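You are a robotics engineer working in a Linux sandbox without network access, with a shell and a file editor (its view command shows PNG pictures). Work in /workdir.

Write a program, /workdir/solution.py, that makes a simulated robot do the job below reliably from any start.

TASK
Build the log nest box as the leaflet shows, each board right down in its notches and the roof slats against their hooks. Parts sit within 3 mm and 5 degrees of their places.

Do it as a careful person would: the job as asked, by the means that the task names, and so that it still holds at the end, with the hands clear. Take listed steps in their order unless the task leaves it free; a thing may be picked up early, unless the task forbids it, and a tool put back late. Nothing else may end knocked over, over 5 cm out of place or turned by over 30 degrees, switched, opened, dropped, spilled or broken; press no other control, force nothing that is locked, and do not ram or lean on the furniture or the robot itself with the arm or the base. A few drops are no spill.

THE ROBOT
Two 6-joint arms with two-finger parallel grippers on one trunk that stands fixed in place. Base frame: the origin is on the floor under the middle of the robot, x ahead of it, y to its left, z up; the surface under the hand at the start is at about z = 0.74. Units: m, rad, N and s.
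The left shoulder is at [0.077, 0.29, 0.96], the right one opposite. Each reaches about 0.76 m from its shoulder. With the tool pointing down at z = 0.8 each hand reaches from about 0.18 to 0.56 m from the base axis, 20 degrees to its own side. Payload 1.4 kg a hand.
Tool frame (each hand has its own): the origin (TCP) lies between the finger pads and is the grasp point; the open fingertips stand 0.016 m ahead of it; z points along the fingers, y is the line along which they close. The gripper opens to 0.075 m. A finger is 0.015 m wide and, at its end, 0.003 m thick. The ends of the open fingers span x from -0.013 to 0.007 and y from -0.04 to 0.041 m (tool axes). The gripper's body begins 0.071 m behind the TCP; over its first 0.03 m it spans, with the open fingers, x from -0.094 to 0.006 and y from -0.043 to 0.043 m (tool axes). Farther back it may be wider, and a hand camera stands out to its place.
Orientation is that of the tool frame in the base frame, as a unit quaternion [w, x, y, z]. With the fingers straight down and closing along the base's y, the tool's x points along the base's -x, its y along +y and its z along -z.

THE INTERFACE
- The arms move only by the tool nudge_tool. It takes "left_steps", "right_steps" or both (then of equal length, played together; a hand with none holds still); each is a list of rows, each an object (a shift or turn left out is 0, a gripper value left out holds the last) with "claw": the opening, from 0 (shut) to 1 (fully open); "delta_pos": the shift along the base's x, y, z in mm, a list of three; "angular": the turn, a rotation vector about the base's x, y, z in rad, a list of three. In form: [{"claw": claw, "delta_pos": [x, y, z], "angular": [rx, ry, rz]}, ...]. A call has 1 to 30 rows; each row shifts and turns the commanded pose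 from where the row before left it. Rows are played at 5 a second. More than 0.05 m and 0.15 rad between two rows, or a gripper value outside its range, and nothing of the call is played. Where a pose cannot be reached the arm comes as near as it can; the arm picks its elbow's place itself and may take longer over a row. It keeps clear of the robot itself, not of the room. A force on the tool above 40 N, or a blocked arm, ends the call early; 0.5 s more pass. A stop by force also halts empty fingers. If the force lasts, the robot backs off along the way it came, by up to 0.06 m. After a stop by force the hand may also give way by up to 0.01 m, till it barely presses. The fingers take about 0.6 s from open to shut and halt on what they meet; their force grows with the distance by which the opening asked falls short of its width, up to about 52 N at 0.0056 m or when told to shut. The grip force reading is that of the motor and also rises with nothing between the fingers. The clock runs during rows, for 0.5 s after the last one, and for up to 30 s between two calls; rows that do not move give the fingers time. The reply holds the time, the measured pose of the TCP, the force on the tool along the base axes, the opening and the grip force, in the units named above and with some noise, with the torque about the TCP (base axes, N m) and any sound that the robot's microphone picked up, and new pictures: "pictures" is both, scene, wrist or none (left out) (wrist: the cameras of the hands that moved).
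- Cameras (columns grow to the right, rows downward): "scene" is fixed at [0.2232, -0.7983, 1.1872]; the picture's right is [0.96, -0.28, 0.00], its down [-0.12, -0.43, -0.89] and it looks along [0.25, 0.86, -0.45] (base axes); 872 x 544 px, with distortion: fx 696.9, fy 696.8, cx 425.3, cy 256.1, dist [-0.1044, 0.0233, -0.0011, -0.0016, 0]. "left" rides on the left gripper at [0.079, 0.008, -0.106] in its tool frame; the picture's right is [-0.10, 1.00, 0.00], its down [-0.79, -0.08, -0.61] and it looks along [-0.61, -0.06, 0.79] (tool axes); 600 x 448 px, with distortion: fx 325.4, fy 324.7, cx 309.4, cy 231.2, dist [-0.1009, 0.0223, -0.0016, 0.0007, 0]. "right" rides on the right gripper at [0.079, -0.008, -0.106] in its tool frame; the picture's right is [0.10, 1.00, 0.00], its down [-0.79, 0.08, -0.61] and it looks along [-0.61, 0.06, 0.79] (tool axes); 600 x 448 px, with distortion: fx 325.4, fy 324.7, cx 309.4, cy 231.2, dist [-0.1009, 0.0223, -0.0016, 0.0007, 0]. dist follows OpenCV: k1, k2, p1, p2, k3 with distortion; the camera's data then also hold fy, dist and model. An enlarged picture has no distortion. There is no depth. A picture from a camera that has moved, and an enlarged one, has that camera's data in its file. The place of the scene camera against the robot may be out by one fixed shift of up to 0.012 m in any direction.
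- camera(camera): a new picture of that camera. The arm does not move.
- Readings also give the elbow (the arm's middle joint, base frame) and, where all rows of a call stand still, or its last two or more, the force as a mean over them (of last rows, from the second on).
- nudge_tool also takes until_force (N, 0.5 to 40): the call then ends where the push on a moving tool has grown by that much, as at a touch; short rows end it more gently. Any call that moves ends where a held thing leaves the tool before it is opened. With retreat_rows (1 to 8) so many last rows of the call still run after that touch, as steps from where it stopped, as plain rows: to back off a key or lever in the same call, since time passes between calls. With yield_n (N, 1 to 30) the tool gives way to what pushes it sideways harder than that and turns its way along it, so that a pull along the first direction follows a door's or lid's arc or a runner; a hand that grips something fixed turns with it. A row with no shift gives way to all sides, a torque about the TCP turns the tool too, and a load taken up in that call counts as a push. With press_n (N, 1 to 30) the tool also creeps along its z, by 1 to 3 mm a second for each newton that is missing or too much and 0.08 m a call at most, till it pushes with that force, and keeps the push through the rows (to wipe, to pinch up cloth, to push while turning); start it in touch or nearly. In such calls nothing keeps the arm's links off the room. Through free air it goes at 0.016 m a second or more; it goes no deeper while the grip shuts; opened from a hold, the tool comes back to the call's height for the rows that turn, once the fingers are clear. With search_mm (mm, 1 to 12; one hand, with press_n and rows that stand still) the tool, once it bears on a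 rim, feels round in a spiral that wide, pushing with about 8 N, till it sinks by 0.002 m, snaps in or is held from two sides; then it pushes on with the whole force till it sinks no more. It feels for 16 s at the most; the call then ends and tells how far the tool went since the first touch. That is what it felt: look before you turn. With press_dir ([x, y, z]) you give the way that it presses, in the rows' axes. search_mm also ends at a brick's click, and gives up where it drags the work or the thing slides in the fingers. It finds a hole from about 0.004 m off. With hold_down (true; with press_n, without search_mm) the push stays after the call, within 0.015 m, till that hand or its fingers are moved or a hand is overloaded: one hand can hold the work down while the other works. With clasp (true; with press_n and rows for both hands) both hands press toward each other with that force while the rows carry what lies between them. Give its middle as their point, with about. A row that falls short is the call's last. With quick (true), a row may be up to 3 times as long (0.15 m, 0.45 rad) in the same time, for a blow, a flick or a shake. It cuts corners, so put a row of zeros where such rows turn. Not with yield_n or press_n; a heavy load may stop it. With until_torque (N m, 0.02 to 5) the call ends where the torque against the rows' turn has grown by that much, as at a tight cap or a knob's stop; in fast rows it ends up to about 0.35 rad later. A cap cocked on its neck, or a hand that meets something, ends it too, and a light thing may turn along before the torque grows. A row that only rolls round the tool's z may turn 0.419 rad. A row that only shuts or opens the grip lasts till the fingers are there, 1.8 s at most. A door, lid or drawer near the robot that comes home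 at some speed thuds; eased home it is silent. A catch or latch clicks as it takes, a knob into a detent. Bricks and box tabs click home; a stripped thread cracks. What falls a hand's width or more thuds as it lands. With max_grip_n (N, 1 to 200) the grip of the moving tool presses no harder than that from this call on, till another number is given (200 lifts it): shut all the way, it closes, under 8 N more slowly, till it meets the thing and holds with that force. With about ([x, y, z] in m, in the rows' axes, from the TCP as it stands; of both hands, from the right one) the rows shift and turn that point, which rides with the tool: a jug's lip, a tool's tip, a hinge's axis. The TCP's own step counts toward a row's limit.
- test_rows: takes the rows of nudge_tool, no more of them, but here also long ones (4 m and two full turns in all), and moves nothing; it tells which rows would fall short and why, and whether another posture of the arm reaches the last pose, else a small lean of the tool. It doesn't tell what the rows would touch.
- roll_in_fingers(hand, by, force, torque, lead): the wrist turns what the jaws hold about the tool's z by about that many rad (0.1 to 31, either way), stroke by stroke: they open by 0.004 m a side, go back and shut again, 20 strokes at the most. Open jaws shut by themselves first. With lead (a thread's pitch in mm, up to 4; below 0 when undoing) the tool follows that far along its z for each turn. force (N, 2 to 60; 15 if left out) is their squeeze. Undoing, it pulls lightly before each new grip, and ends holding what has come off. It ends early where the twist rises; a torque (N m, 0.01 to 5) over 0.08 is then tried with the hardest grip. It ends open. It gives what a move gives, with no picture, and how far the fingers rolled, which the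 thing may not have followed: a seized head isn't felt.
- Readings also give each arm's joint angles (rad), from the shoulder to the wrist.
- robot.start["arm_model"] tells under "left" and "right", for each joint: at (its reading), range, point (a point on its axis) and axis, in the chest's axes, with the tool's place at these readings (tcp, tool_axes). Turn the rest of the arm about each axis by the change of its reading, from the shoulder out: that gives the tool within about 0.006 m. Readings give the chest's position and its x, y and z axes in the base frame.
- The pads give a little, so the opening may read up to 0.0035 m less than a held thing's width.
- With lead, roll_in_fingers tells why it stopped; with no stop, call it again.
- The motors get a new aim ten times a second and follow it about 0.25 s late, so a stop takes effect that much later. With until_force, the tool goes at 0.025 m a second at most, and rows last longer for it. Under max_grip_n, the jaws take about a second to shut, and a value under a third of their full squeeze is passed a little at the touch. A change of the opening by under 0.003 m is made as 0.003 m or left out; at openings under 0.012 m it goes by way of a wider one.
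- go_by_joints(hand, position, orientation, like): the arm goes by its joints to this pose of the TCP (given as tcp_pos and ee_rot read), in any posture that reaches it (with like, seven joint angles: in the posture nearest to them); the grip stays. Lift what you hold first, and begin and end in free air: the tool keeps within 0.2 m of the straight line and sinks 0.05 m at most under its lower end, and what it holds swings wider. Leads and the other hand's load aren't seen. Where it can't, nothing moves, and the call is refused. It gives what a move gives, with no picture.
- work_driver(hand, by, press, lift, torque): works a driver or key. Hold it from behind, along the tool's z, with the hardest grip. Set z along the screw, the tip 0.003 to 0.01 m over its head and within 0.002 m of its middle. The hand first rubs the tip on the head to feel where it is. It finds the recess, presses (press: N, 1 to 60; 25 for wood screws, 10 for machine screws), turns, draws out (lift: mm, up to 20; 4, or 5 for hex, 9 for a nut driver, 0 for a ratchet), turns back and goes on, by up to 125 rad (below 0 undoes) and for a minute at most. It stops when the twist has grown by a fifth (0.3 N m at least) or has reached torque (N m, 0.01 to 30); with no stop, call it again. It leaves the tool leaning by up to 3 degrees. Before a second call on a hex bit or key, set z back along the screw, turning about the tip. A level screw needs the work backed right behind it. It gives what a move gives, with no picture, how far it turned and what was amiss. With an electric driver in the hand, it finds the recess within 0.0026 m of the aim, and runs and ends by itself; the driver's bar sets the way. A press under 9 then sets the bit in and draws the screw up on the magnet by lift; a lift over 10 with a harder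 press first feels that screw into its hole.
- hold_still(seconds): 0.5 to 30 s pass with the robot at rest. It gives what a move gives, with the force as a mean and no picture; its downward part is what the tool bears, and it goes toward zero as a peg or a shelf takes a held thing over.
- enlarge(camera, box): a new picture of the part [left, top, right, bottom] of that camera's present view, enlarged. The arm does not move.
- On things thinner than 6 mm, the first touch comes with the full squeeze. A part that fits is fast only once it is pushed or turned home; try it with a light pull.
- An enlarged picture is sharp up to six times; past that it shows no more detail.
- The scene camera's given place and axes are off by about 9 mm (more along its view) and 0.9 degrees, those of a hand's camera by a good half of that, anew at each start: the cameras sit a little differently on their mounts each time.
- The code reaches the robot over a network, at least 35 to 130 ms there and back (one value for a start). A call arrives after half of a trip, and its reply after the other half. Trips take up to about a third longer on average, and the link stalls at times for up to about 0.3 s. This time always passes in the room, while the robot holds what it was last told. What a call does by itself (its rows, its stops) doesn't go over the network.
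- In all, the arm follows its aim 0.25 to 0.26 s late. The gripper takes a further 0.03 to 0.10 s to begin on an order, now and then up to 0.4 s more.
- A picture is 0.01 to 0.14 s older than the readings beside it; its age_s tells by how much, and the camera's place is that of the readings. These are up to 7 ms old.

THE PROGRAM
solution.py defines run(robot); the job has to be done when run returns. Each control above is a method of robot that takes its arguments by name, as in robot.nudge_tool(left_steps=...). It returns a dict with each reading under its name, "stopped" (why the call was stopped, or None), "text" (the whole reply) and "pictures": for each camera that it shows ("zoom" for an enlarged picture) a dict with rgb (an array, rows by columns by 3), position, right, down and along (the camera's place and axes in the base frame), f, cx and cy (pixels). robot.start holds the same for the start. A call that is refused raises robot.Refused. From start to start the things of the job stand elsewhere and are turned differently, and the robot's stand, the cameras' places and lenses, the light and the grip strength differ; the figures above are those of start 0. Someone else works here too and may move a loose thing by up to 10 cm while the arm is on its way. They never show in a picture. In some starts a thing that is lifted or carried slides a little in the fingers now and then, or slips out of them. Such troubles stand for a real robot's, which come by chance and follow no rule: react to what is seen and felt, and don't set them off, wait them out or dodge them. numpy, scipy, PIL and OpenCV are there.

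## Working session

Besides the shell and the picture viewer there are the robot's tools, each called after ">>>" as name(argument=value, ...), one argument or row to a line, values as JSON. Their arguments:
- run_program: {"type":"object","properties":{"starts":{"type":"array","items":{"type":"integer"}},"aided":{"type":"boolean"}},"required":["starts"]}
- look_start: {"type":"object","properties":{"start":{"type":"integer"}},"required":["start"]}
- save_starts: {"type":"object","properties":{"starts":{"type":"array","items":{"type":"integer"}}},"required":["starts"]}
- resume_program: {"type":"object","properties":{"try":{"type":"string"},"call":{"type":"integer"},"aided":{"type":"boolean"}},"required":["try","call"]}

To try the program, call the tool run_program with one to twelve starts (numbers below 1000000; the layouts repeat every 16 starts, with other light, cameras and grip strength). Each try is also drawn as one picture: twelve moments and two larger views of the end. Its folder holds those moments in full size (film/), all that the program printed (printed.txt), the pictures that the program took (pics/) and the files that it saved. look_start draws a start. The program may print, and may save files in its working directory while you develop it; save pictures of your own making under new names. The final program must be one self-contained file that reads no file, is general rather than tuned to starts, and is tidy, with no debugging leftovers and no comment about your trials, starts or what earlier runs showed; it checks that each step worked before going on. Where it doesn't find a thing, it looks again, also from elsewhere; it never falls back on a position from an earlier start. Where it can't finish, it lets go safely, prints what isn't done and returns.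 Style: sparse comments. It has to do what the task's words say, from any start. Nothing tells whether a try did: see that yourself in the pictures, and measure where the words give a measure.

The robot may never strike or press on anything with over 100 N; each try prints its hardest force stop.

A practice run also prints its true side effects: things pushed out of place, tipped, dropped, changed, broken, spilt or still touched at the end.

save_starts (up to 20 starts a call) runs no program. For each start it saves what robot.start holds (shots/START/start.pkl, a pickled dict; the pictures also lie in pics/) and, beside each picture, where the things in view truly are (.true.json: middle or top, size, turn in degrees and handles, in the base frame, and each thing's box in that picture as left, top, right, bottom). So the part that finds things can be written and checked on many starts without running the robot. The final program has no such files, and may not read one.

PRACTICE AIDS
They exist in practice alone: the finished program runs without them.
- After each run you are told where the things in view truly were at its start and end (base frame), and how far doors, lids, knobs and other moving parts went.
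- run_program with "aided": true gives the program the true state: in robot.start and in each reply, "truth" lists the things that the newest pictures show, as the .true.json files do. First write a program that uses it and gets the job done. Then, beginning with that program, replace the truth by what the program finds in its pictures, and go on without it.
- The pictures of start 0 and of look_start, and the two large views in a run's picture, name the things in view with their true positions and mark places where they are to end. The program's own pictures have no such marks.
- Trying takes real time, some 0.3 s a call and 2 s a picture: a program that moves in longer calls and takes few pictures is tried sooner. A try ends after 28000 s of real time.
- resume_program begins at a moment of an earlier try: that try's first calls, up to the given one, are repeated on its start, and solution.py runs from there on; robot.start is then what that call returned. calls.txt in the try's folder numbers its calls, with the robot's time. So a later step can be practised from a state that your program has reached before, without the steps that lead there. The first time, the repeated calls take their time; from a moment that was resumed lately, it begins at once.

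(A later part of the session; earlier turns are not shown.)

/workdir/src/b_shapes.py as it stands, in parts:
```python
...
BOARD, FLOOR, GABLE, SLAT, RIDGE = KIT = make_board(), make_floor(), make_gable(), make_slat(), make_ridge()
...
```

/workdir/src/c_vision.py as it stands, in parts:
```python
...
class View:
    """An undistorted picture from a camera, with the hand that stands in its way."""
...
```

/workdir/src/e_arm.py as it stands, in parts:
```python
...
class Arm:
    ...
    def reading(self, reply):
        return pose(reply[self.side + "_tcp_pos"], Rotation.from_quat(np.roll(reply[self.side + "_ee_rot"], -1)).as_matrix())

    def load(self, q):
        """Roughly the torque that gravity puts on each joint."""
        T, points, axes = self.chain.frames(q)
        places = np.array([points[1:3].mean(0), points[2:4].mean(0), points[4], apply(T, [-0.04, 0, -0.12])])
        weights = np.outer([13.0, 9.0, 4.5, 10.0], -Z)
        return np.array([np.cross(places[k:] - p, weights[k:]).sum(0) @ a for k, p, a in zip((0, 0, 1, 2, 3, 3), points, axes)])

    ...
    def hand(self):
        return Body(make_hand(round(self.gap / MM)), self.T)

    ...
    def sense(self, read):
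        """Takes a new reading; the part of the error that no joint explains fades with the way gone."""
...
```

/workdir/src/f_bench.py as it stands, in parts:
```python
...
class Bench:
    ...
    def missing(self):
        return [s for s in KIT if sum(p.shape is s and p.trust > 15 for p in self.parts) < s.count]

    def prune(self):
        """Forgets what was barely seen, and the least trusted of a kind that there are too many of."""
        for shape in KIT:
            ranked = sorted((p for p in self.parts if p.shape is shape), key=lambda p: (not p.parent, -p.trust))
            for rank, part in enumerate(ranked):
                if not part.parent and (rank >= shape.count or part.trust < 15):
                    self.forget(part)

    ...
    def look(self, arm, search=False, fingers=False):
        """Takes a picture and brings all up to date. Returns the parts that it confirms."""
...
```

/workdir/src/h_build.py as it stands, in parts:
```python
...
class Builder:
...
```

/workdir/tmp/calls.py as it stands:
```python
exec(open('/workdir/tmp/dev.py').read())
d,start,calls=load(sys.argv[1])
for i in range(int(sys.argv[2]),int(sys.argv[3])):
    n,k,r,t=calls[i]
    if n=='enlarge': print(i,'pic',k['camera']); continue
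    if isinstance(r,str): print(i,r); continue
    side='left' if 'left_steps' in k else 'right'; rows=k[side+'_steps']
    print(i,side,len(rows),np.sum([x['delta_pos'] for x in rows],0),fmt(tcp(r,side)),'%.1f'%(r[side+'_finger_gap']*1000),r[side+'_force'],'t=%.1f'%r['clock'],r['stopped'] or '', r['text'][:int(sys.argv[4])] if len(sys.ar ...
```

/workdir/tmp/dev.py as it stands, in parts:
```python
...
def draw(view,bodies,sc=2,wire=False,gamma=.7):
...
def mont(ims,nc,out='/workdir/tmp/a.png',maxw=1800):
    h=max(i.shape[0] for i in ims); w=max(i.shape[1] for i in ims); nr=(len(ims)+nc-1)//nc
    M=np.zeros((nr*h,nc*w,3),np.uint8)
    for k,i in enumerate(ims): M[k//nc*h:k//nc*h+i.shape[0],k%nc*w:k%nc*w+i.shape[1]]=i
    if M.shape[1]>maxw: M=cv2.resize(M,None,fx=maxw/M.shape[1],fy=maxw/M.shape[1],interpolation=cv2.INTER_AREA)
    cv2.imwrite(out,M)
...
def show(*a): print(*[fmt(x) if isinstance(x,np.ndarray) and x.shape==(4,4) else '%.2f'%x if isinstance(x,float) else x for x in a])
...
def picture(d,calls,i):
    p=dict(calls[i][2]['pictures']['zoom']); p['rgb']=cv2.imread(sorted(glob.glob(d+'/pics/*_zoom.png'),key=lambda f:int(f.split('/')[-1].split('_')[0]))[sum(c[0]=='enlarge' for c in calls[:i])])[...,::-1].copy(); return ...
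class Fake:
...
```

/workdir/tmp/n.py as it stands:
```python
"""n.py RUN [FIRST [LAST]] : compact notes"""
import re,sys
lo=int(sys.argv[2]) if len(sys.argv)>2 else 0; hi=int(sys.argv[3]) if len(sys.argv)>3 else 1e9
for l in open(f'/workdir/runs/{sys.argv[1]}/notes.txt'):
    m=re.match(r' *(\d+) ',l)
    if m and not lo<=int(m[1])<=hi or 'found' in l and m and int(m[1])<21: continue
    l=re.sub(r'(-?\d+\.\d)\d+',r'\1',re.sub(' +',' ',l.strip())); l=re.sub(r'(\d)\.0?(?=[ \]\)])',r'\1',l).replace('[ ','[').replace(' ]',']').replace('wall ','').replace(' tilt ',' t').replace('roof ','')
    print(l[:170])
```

View /workdir/tmp/a.png

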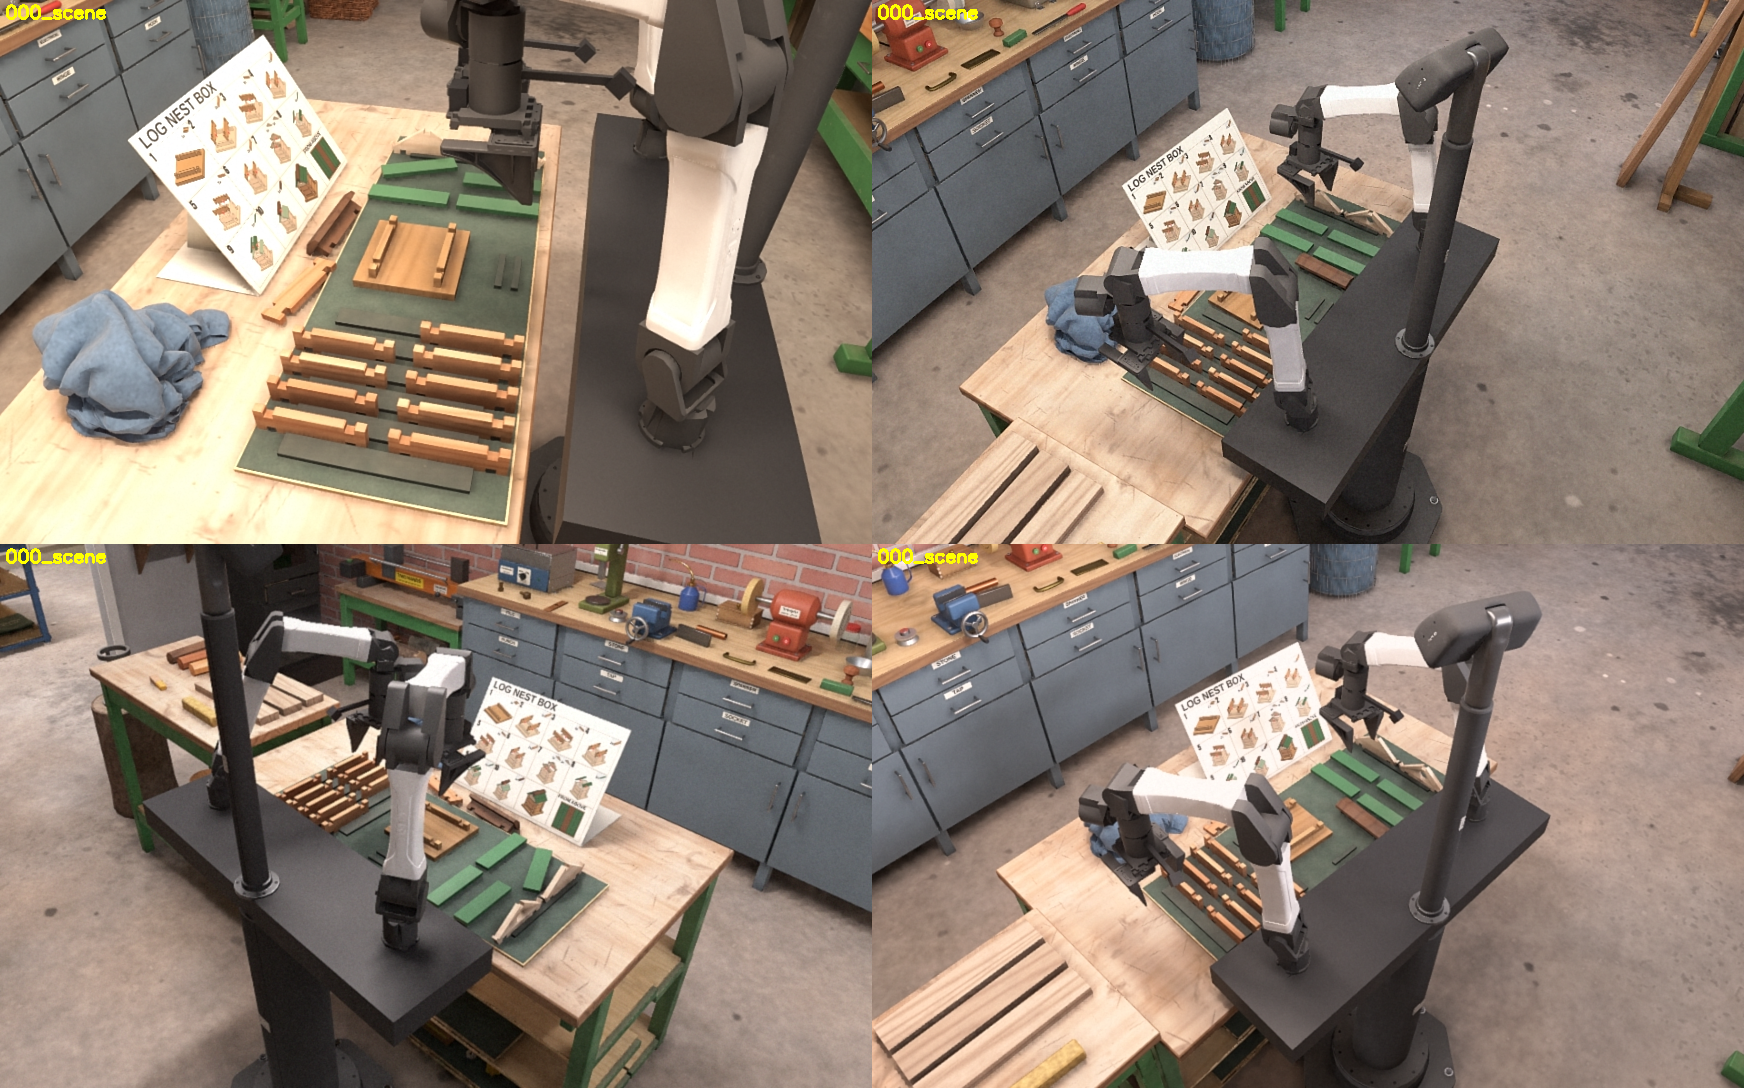

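```bash
cd /workdir && python - <<'EOF'
import json,glob
for n in (1,2,3,4,9,10,15):
    T={}
    for c in ('scene','left','right'):
        for t in json.load(open(f'shots/{n}/pics/000_{c}.true.json'))['things']: T[tuple(t['centre'])]=t
    import collections
    yaw=collections.Counter(round(t['yaw'])%90 for t in T.values()).most_common(1)[0][0]
    print(n,yaw,[(t['name'][-5:],[round(v*1000) for v in t['centre']],round(t['yaw'])) for t in T.values() if round(t['yaw'])%90!=yaw or t['centre'][0]>.55 or t['centre'][2]<.755])
EOF
cat tmp/t34.py; grep -h found runs/008_start17/notes.txt | head -3; python tmp/calls.py 008_start17 0 3
```

```text
1 3 [('board', [587, 104, 752], 76)]
2 82 [('floor', [418, -92, 767], -169), (' slat', [268, -216, 757], -92)]
3 2 [('floor', [390, 11, 767], -92), ('board', [541, 80, 746], -85)]
4 81 []
9 6 [(' slat', [324, -326, 757], -94)]
10 1 [('floor', [430, -60, 767], 5), ('board', [553, 101, 770], -6), (' slat', [479, -209, 757], -93)]
15 15 [('floor', [462, 15, 767], 100), ('gable', [629, -292, 781], 15), (' slat', [586, -127, 757], -75)]
exec(open('/workdir/tmp/dev.py').read())
ims=[]
for run_ in sys.argv[1:]:
    d,start,calls=load(run_); f=Fake(start); J=Builder(f); B=J.bench
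    t=time.time()
    for i,c in enumerate(calls):
        if c[0]=='enlarge':
            f.pic=picture(d,calls,i); arm=B.arms[c[1]['camera']=='right']; B.look(arm,True,True)
        elif isinstance(c[2],dict):
            for arm in B.arms: arm.sense(arm.reading(c[2]))
    t1=time.time()
    DEBUG=show
    J.take=lambda *a:None; J.set_down=lambda *a:None
    J.site_floor(); DEBUG=None
    show(run_,[s.name for s in B.missing()],t1-t,time.time()-t1)
    im=(B.bare(CELLS,J.floor).reshape(SPAN)*120+60*(B.votes>0).reshape(SPAN)+40*(B.votes==0).reshape(SPAN)).astype(np.uint8)
    ims.append(cv2.cvtColor(cv2.resize(im[::-1,::-1],None,fx=2,fy=2,interpolation=0),cv2.COLOR_GRAY2BGR))
mont(ims,3)
0 pic left
1 pic right
2 right 12 [ -85.78 -373.67   -0.67] (218.9 -500.5 969.6 | 135.0 tilt 0.3) 75.0 [0.5, 0.0, 0.6] t=3.4  
```

```bash
cd /workdir && cat > tmp/t43.py <<'EOF'
exec(open('/workdir/tmp/dev.py').read())
def surveyed(run_,cb=None,n=10):
    d,start,calls=load(run_); f=Fake(start); J=Builder(f); B=J.bench; k=0
    for i,c in enumerate(calls):
        if c[0]=='enlarge':
            f.pic=picture(d,calls,i); arm=B.arms[c[1]['camera']=='right']; B.look(arm,True,True); k+=1
            if cb: cb(k,B,View(f.pic,arm.camera,arm.hand.shape))
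            if k==n: break
        elif isinstance(c[2],dict):
            for arm in B.arms: arm.sense(arm.reading(c[2]))
    B.prune()
    return J
if __name__=='__main__':
    ims=[]
    for r in sys.argv[1:]:
        J=surveyed(r,lambda k,B,v:ims.append(draw(v,B.parts,1.5)) if k in (4,8) else 0)
        show(r,[s.name for s in J.bench.missing()])
        for p in J.bench.parts:
            if p.T[0,3]>.52 or p.shape is RIDGE: show(p.shape.name,p.T,p.trust)
    mont(ims,2)
EOF
OMP_NUM_THREADS=1 python tmp/t43.py 008_start17 008_start19
```

```text
008_start17 ['wall board', 'ridge']
008_start19 ['wall board', 'gable', 'roof slat']
ridge (287.8 -146.9 750.1 | 179.3 tilt 0.1) 59.08
```

View /workdir/tmp/a.png

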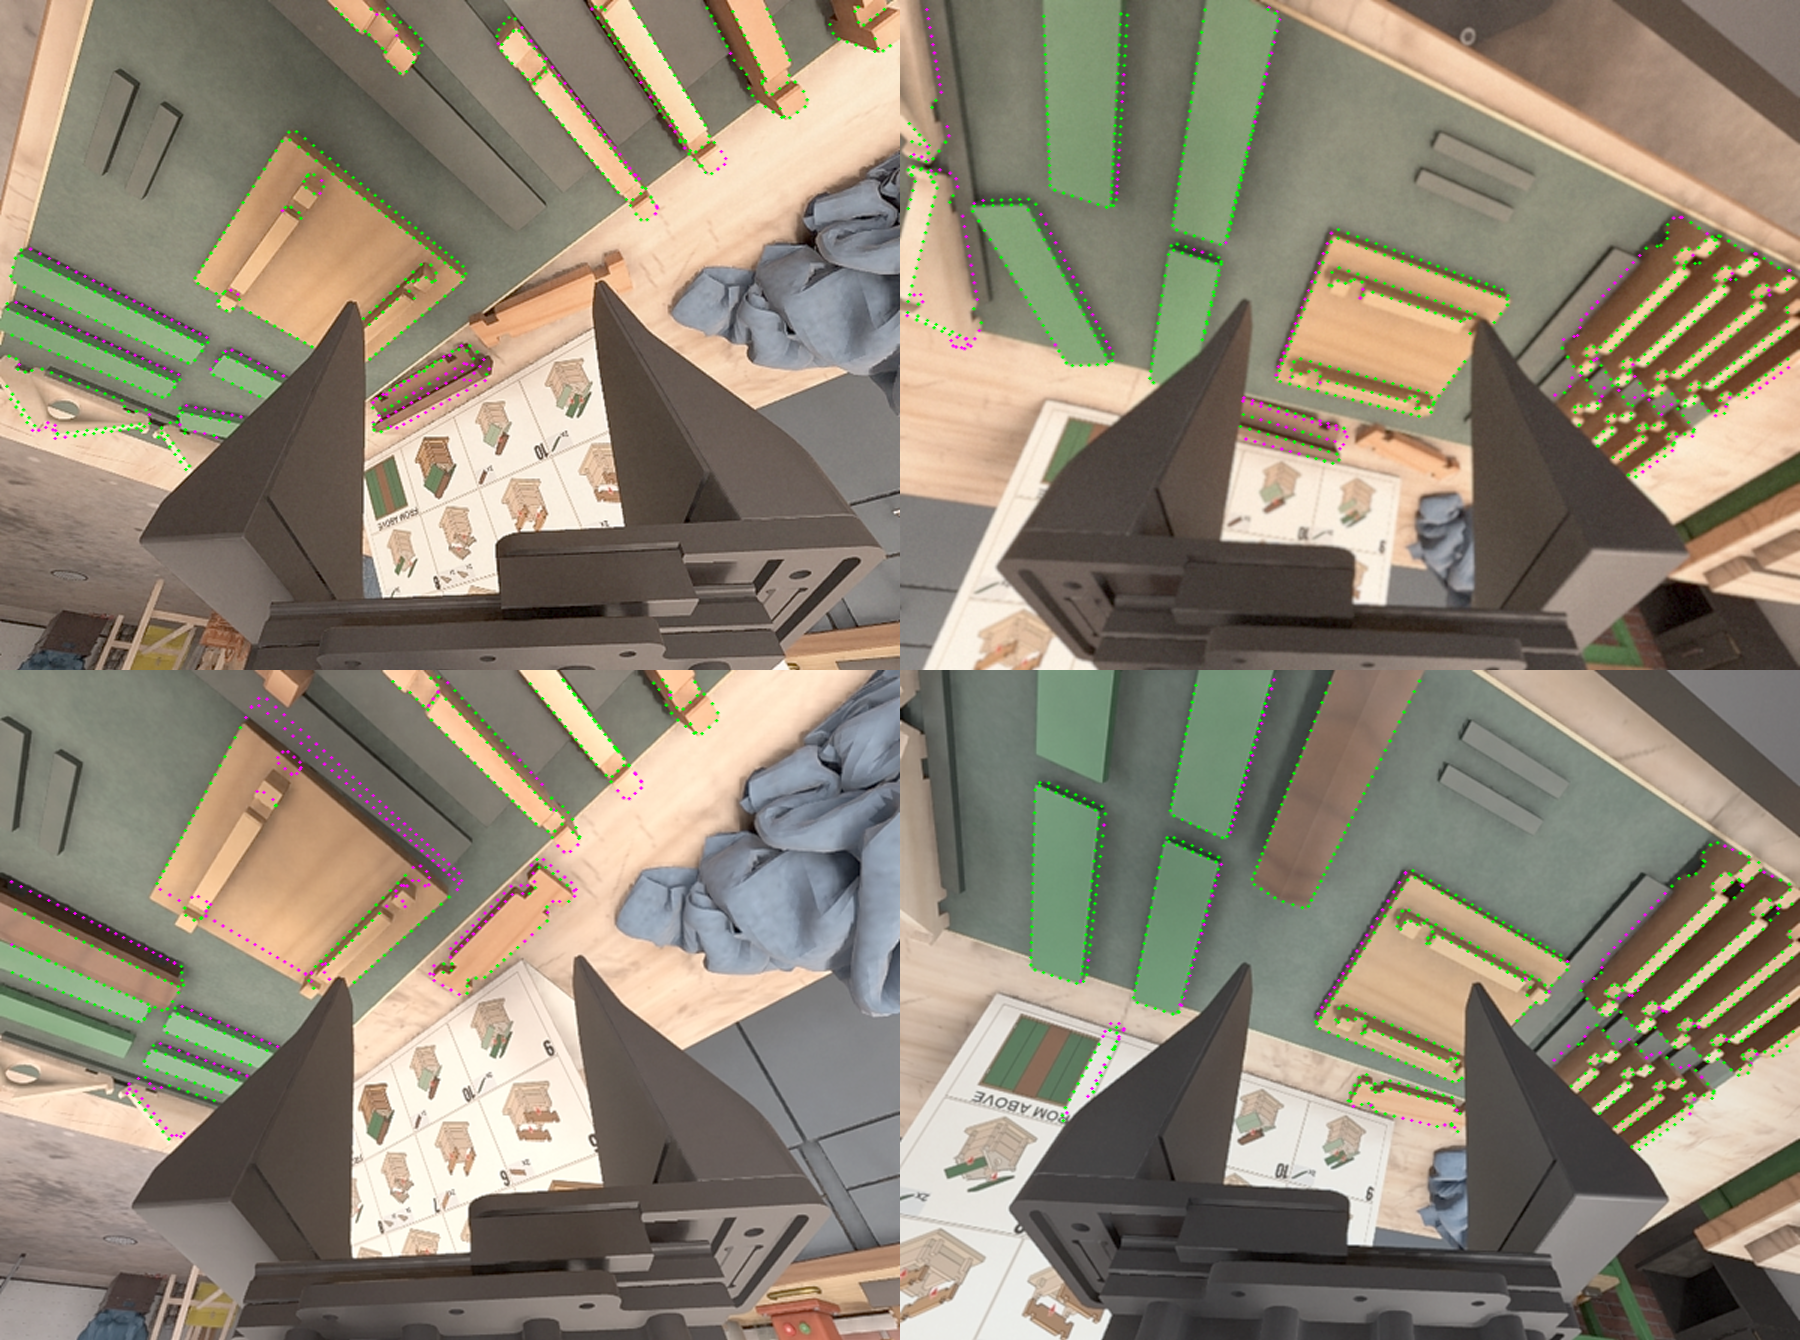

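```bash
cd /workdir && ls runs/018_start23; for r in 018_start23 018_start0; do python tmp/n.py $r | grep -E "placed|down" | cut -c1-110; done; tail -c 2500 runs/018_start23/printed.txt
```

```text
calls.txt
film
film.png
log.pkl
notes.txt
pics
printed.txt
solution.py
state_109.txt
state_123.txt
state_137.txt
state_152.txt
state_166.txt
state_181.txt
state_196.txt
state_20.txt
state_211.txt
state_218.txt
state_223.txt
state_35.txt
state_49.txt
state_64.txt
state_79.txt
state_95.txt
32 down [-0 -0.2 -0.1] [-0 -0.2 0] [0.3 1.3 3.7] play [0 0]
35 placed [-0.2 0.3 -0.3] [0.3 0.2 0] 0 (412.4 -3.2 749.9 | -89.3 t0.1)
46 down [0 -0.2 -0.1] [-0.2 -0.1 -0] [-0.3 0.7 2.4] play [0 0]
49 placed [0.3 -0.3 0] [-0.4 -0.1 -0] 0 (412.4 -3.2 749.9 | -89.2 t0.1)
61 down [0.9 0.2 1.1] [-0 -0.4 0] [1.9 0.7 5] play [0.5 0.1]
64 placed [1.1 0.2 0.8] [-0.2 -0.2 -0.2] 0 (412.5 -3.6 749.9 | -89.2 t0.1)
76 down [0.1 -0.4 0.6] [-0 -0.2 -0] [0.5 0.2 3.8] play [-0.4 -0.3]
79 placed [-0.9 0 0.5] [0.1 0 -0.1] 0 (412.4 -3 749.9 | -89.2 t0.1)
90 down [1.5 -0.7 8.3] [-0.2 0.9 -0.3] [1.6 -1.9 8] play [0.2 0.7]
92 down [-1.2 -0.4 -0.5] [-0.1 0.1 0] [0.5 0.3 4.3] play [0 0.5]
95 placed [0.4 0.6 0.2] [0.2 -0.1 0.3] 0 (412.3 -3.1 749.9 | -89.2 t0.1)
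106 down [-1.2 -0.3 -0.1] [-0.1 -0.1 -0.3] [1 -0.3 5.3] play [-0.2 -0.5]
109 placed [-0.4 -0.8 0.2] [-0.2 -0.1 0.1] 0 (412.5 -3.1 749.9 | -89.4 t0.1)
120 down [-0 0.2 1.1] [0.1 -0.3 0] [1.1 -0.7 3.7] play [0.7 -0]
123 placed [1.1 0.1 0.9] [-0 -0.2 0.2] 0 (412.6 -3.3 749.9 | -89.2 t0.1)
134 down [-0 -0.1 0.3] [-0.1 -0.2 0] [2.3 -2.8 4.1] play [-1.3 -0.1]
137 placed [-1.6 -0 0.1] [0.2 0.2 0.2] 0 (412.3 -3 749.9 | -89.2 t0.2)
149 down [-0.3 -0.2 0.4] [-0.5 0 0] [2.1 -1.7 6.4] play [-0.1 1.2]
152 placed [-0.1 1.7 0.5] [0.5 -0.1 -0] 0 (412.8 -3.1 749.9 | -89.2 t0.2)
163 down [-0.6 -0.2 -0.4] [-0.3 -0.2 -0] [4.3 -2 4.4] play [-0.2 -1.3]
166 placed [0 -1.4 -0.2] [-0.2 -0.2 0.2] 0 (412.5 -3.1 750 | -89.3 t0.2)
178 down [0.8 -0.5 0] [-0.4 -0.1 0] [5.7 3.7 4.9] play [1.4 0.4]
181 placed [0.3 1 0.3] [0.3 0.2 0.4] 0 (412.9 -2.6 750 | -89.1 t0.2)
193 down [0.1 0.2 0.5] [0 -0.3 0] [0.9 0 4.6] play [1.5 0.5]
196 placed [0.8 0.3 0.6] [0 0.5 0.5] 0 (412.7 -2.5 750 | -89.3 t0.2)
208 down [0.6 1.8 -1.1] [0.2 -0.2 0] [-1.8 -2.8 1.4] play [1 -0.2]
211 placed [2 0.2 -1.4] [0.3 -0.4 0.2] 0 (412.7 -2.8 750 | -89.3 t0.1)
33 set down (405.6 46.1 750 | -110 t0) (405 45 750 | -110 t0)
45 down [0.4 -0.1 -0.1] [-0.1 -0 -0] [-0.2 -0.8 3.1] play [0 0]
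48 placed [0.5 -0.2 -0.2] [0 0.1 -0] 0 (405.5 46 750 | -109.9 t0)
59 down [0.7 0.1 -0.4] [0 -0.2 0] [0 -0.1 1.9] play [0 0]
62 placed [-0.9 0 -0.4] [0.1 0.3 -0] 0 (405.1 46 750 | -110 t0)
73 down [0.1 -0.3 -0.3] [0 -0.1 0] [0.3 0.2 3.2] play [-0.1 -0.4]
76 placed [-0.6 0.1 -0.2] [0.2 0.3 -0.1] 0 (405.5 46.2 750 | -110 t0)
87 down [-0.4 -0.1 -0.9] [0.1 0.1 0] [-0.6 0.6 2] play [0 0.4]
90 placed [0.1 0.6 -0.3] [0.1 0.1 -0] 0 (405.2 45.8 750 | -110.1 t0)
101 down [0.2 -0 0.4] [0 -0.4 -0.2] [0.8 0.5 5] play [0.5 -0.5]
104 placed [0.9 -0.5 0.2] [-0 0 -0] 0 (405.2 46.2 750 | -110 t0)
115 down [0 -0.2 -0.8] [0.1 -0 0] [2.7 -2.4 4] play [-0.5 0.5]
118 placed [-1 0.7 -0.4] [-0 0.3 -0] 0 (405.1 46.1 750 | -110 t0)
130 down [0.2 1.7 9.6] [0.6 -0.2 0.5] [1.6 0.9 10.3] play [-0.7 -0.8]
132 down [0.9 -1.6 6.9] [0.2 3 0.8] [1.9 -2.7 7.8] play [-0.6 -0.7]
134 down [0.1 0.1 0.4] [0.3 0 -0] [0.4 -0.5 6.6] play [-0.9 -0.5]
137 placed [-1.4 -0.6 0.1] [-0.2 0.1 -0.3] 0 (405.2 46 750 | -110.1 t0)
148 down [-0.7 1.8 8.3] [0.2 0.5 -0] [4.7 -2.1 8.4] play [0.9 0.4]
150 down [-0.4 -2.1 7.7] [-0.7 0.2 0.1] [-3.4 1.7 7] play [0.8 0.5]
152 down [-0.3 -0.2 -0.7] [0.1 0 -0] [-0.9 1.1 4] play [0.9 0.5]
155 placed [0.8 0.8 -0.2] [0 0.3 -0.2] 0 (405.5 45.7 750 | -110 t0)
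167 down [-0.3 -0.5 -0] [0 -0 0] [-2.6 1.8 5] play [-0.5 1]
170 placed [-0.5 1.4 0] [0.1 -0 -0.1] 0 (405.6 45.8 750 | -109.9 t0)
181 down [1.8 -0.5 8.7] [0.2 -0 -0] [4.5 -1.2 9.5] play [0.9 -1]
183 down [-0.1 -0.2 -0.6] [0.1 -0.1 -0] [2.1 -1 6.5] play [1 -1.1]
186 placed [1.4 -1.3 -0.5] [-0.1 -0.3 -0] 0 (405 45.9 750 | -110 t0)
198 down [0.2 -0.6 -0.4] [-0.1 0.1 -0] [3.3 2.1 5] play [1.5 1]
201 placed [1.1 1.5 -0.3] [0 -0.3 -0.2] 0 (405.4 46 750 | -109.9 t0)
the fingers did not get round the roof slat
the fingers did not get round the roof slat
the fingers did not get round the roof slat
calls 228, real 691 s, in calls 644 s
```

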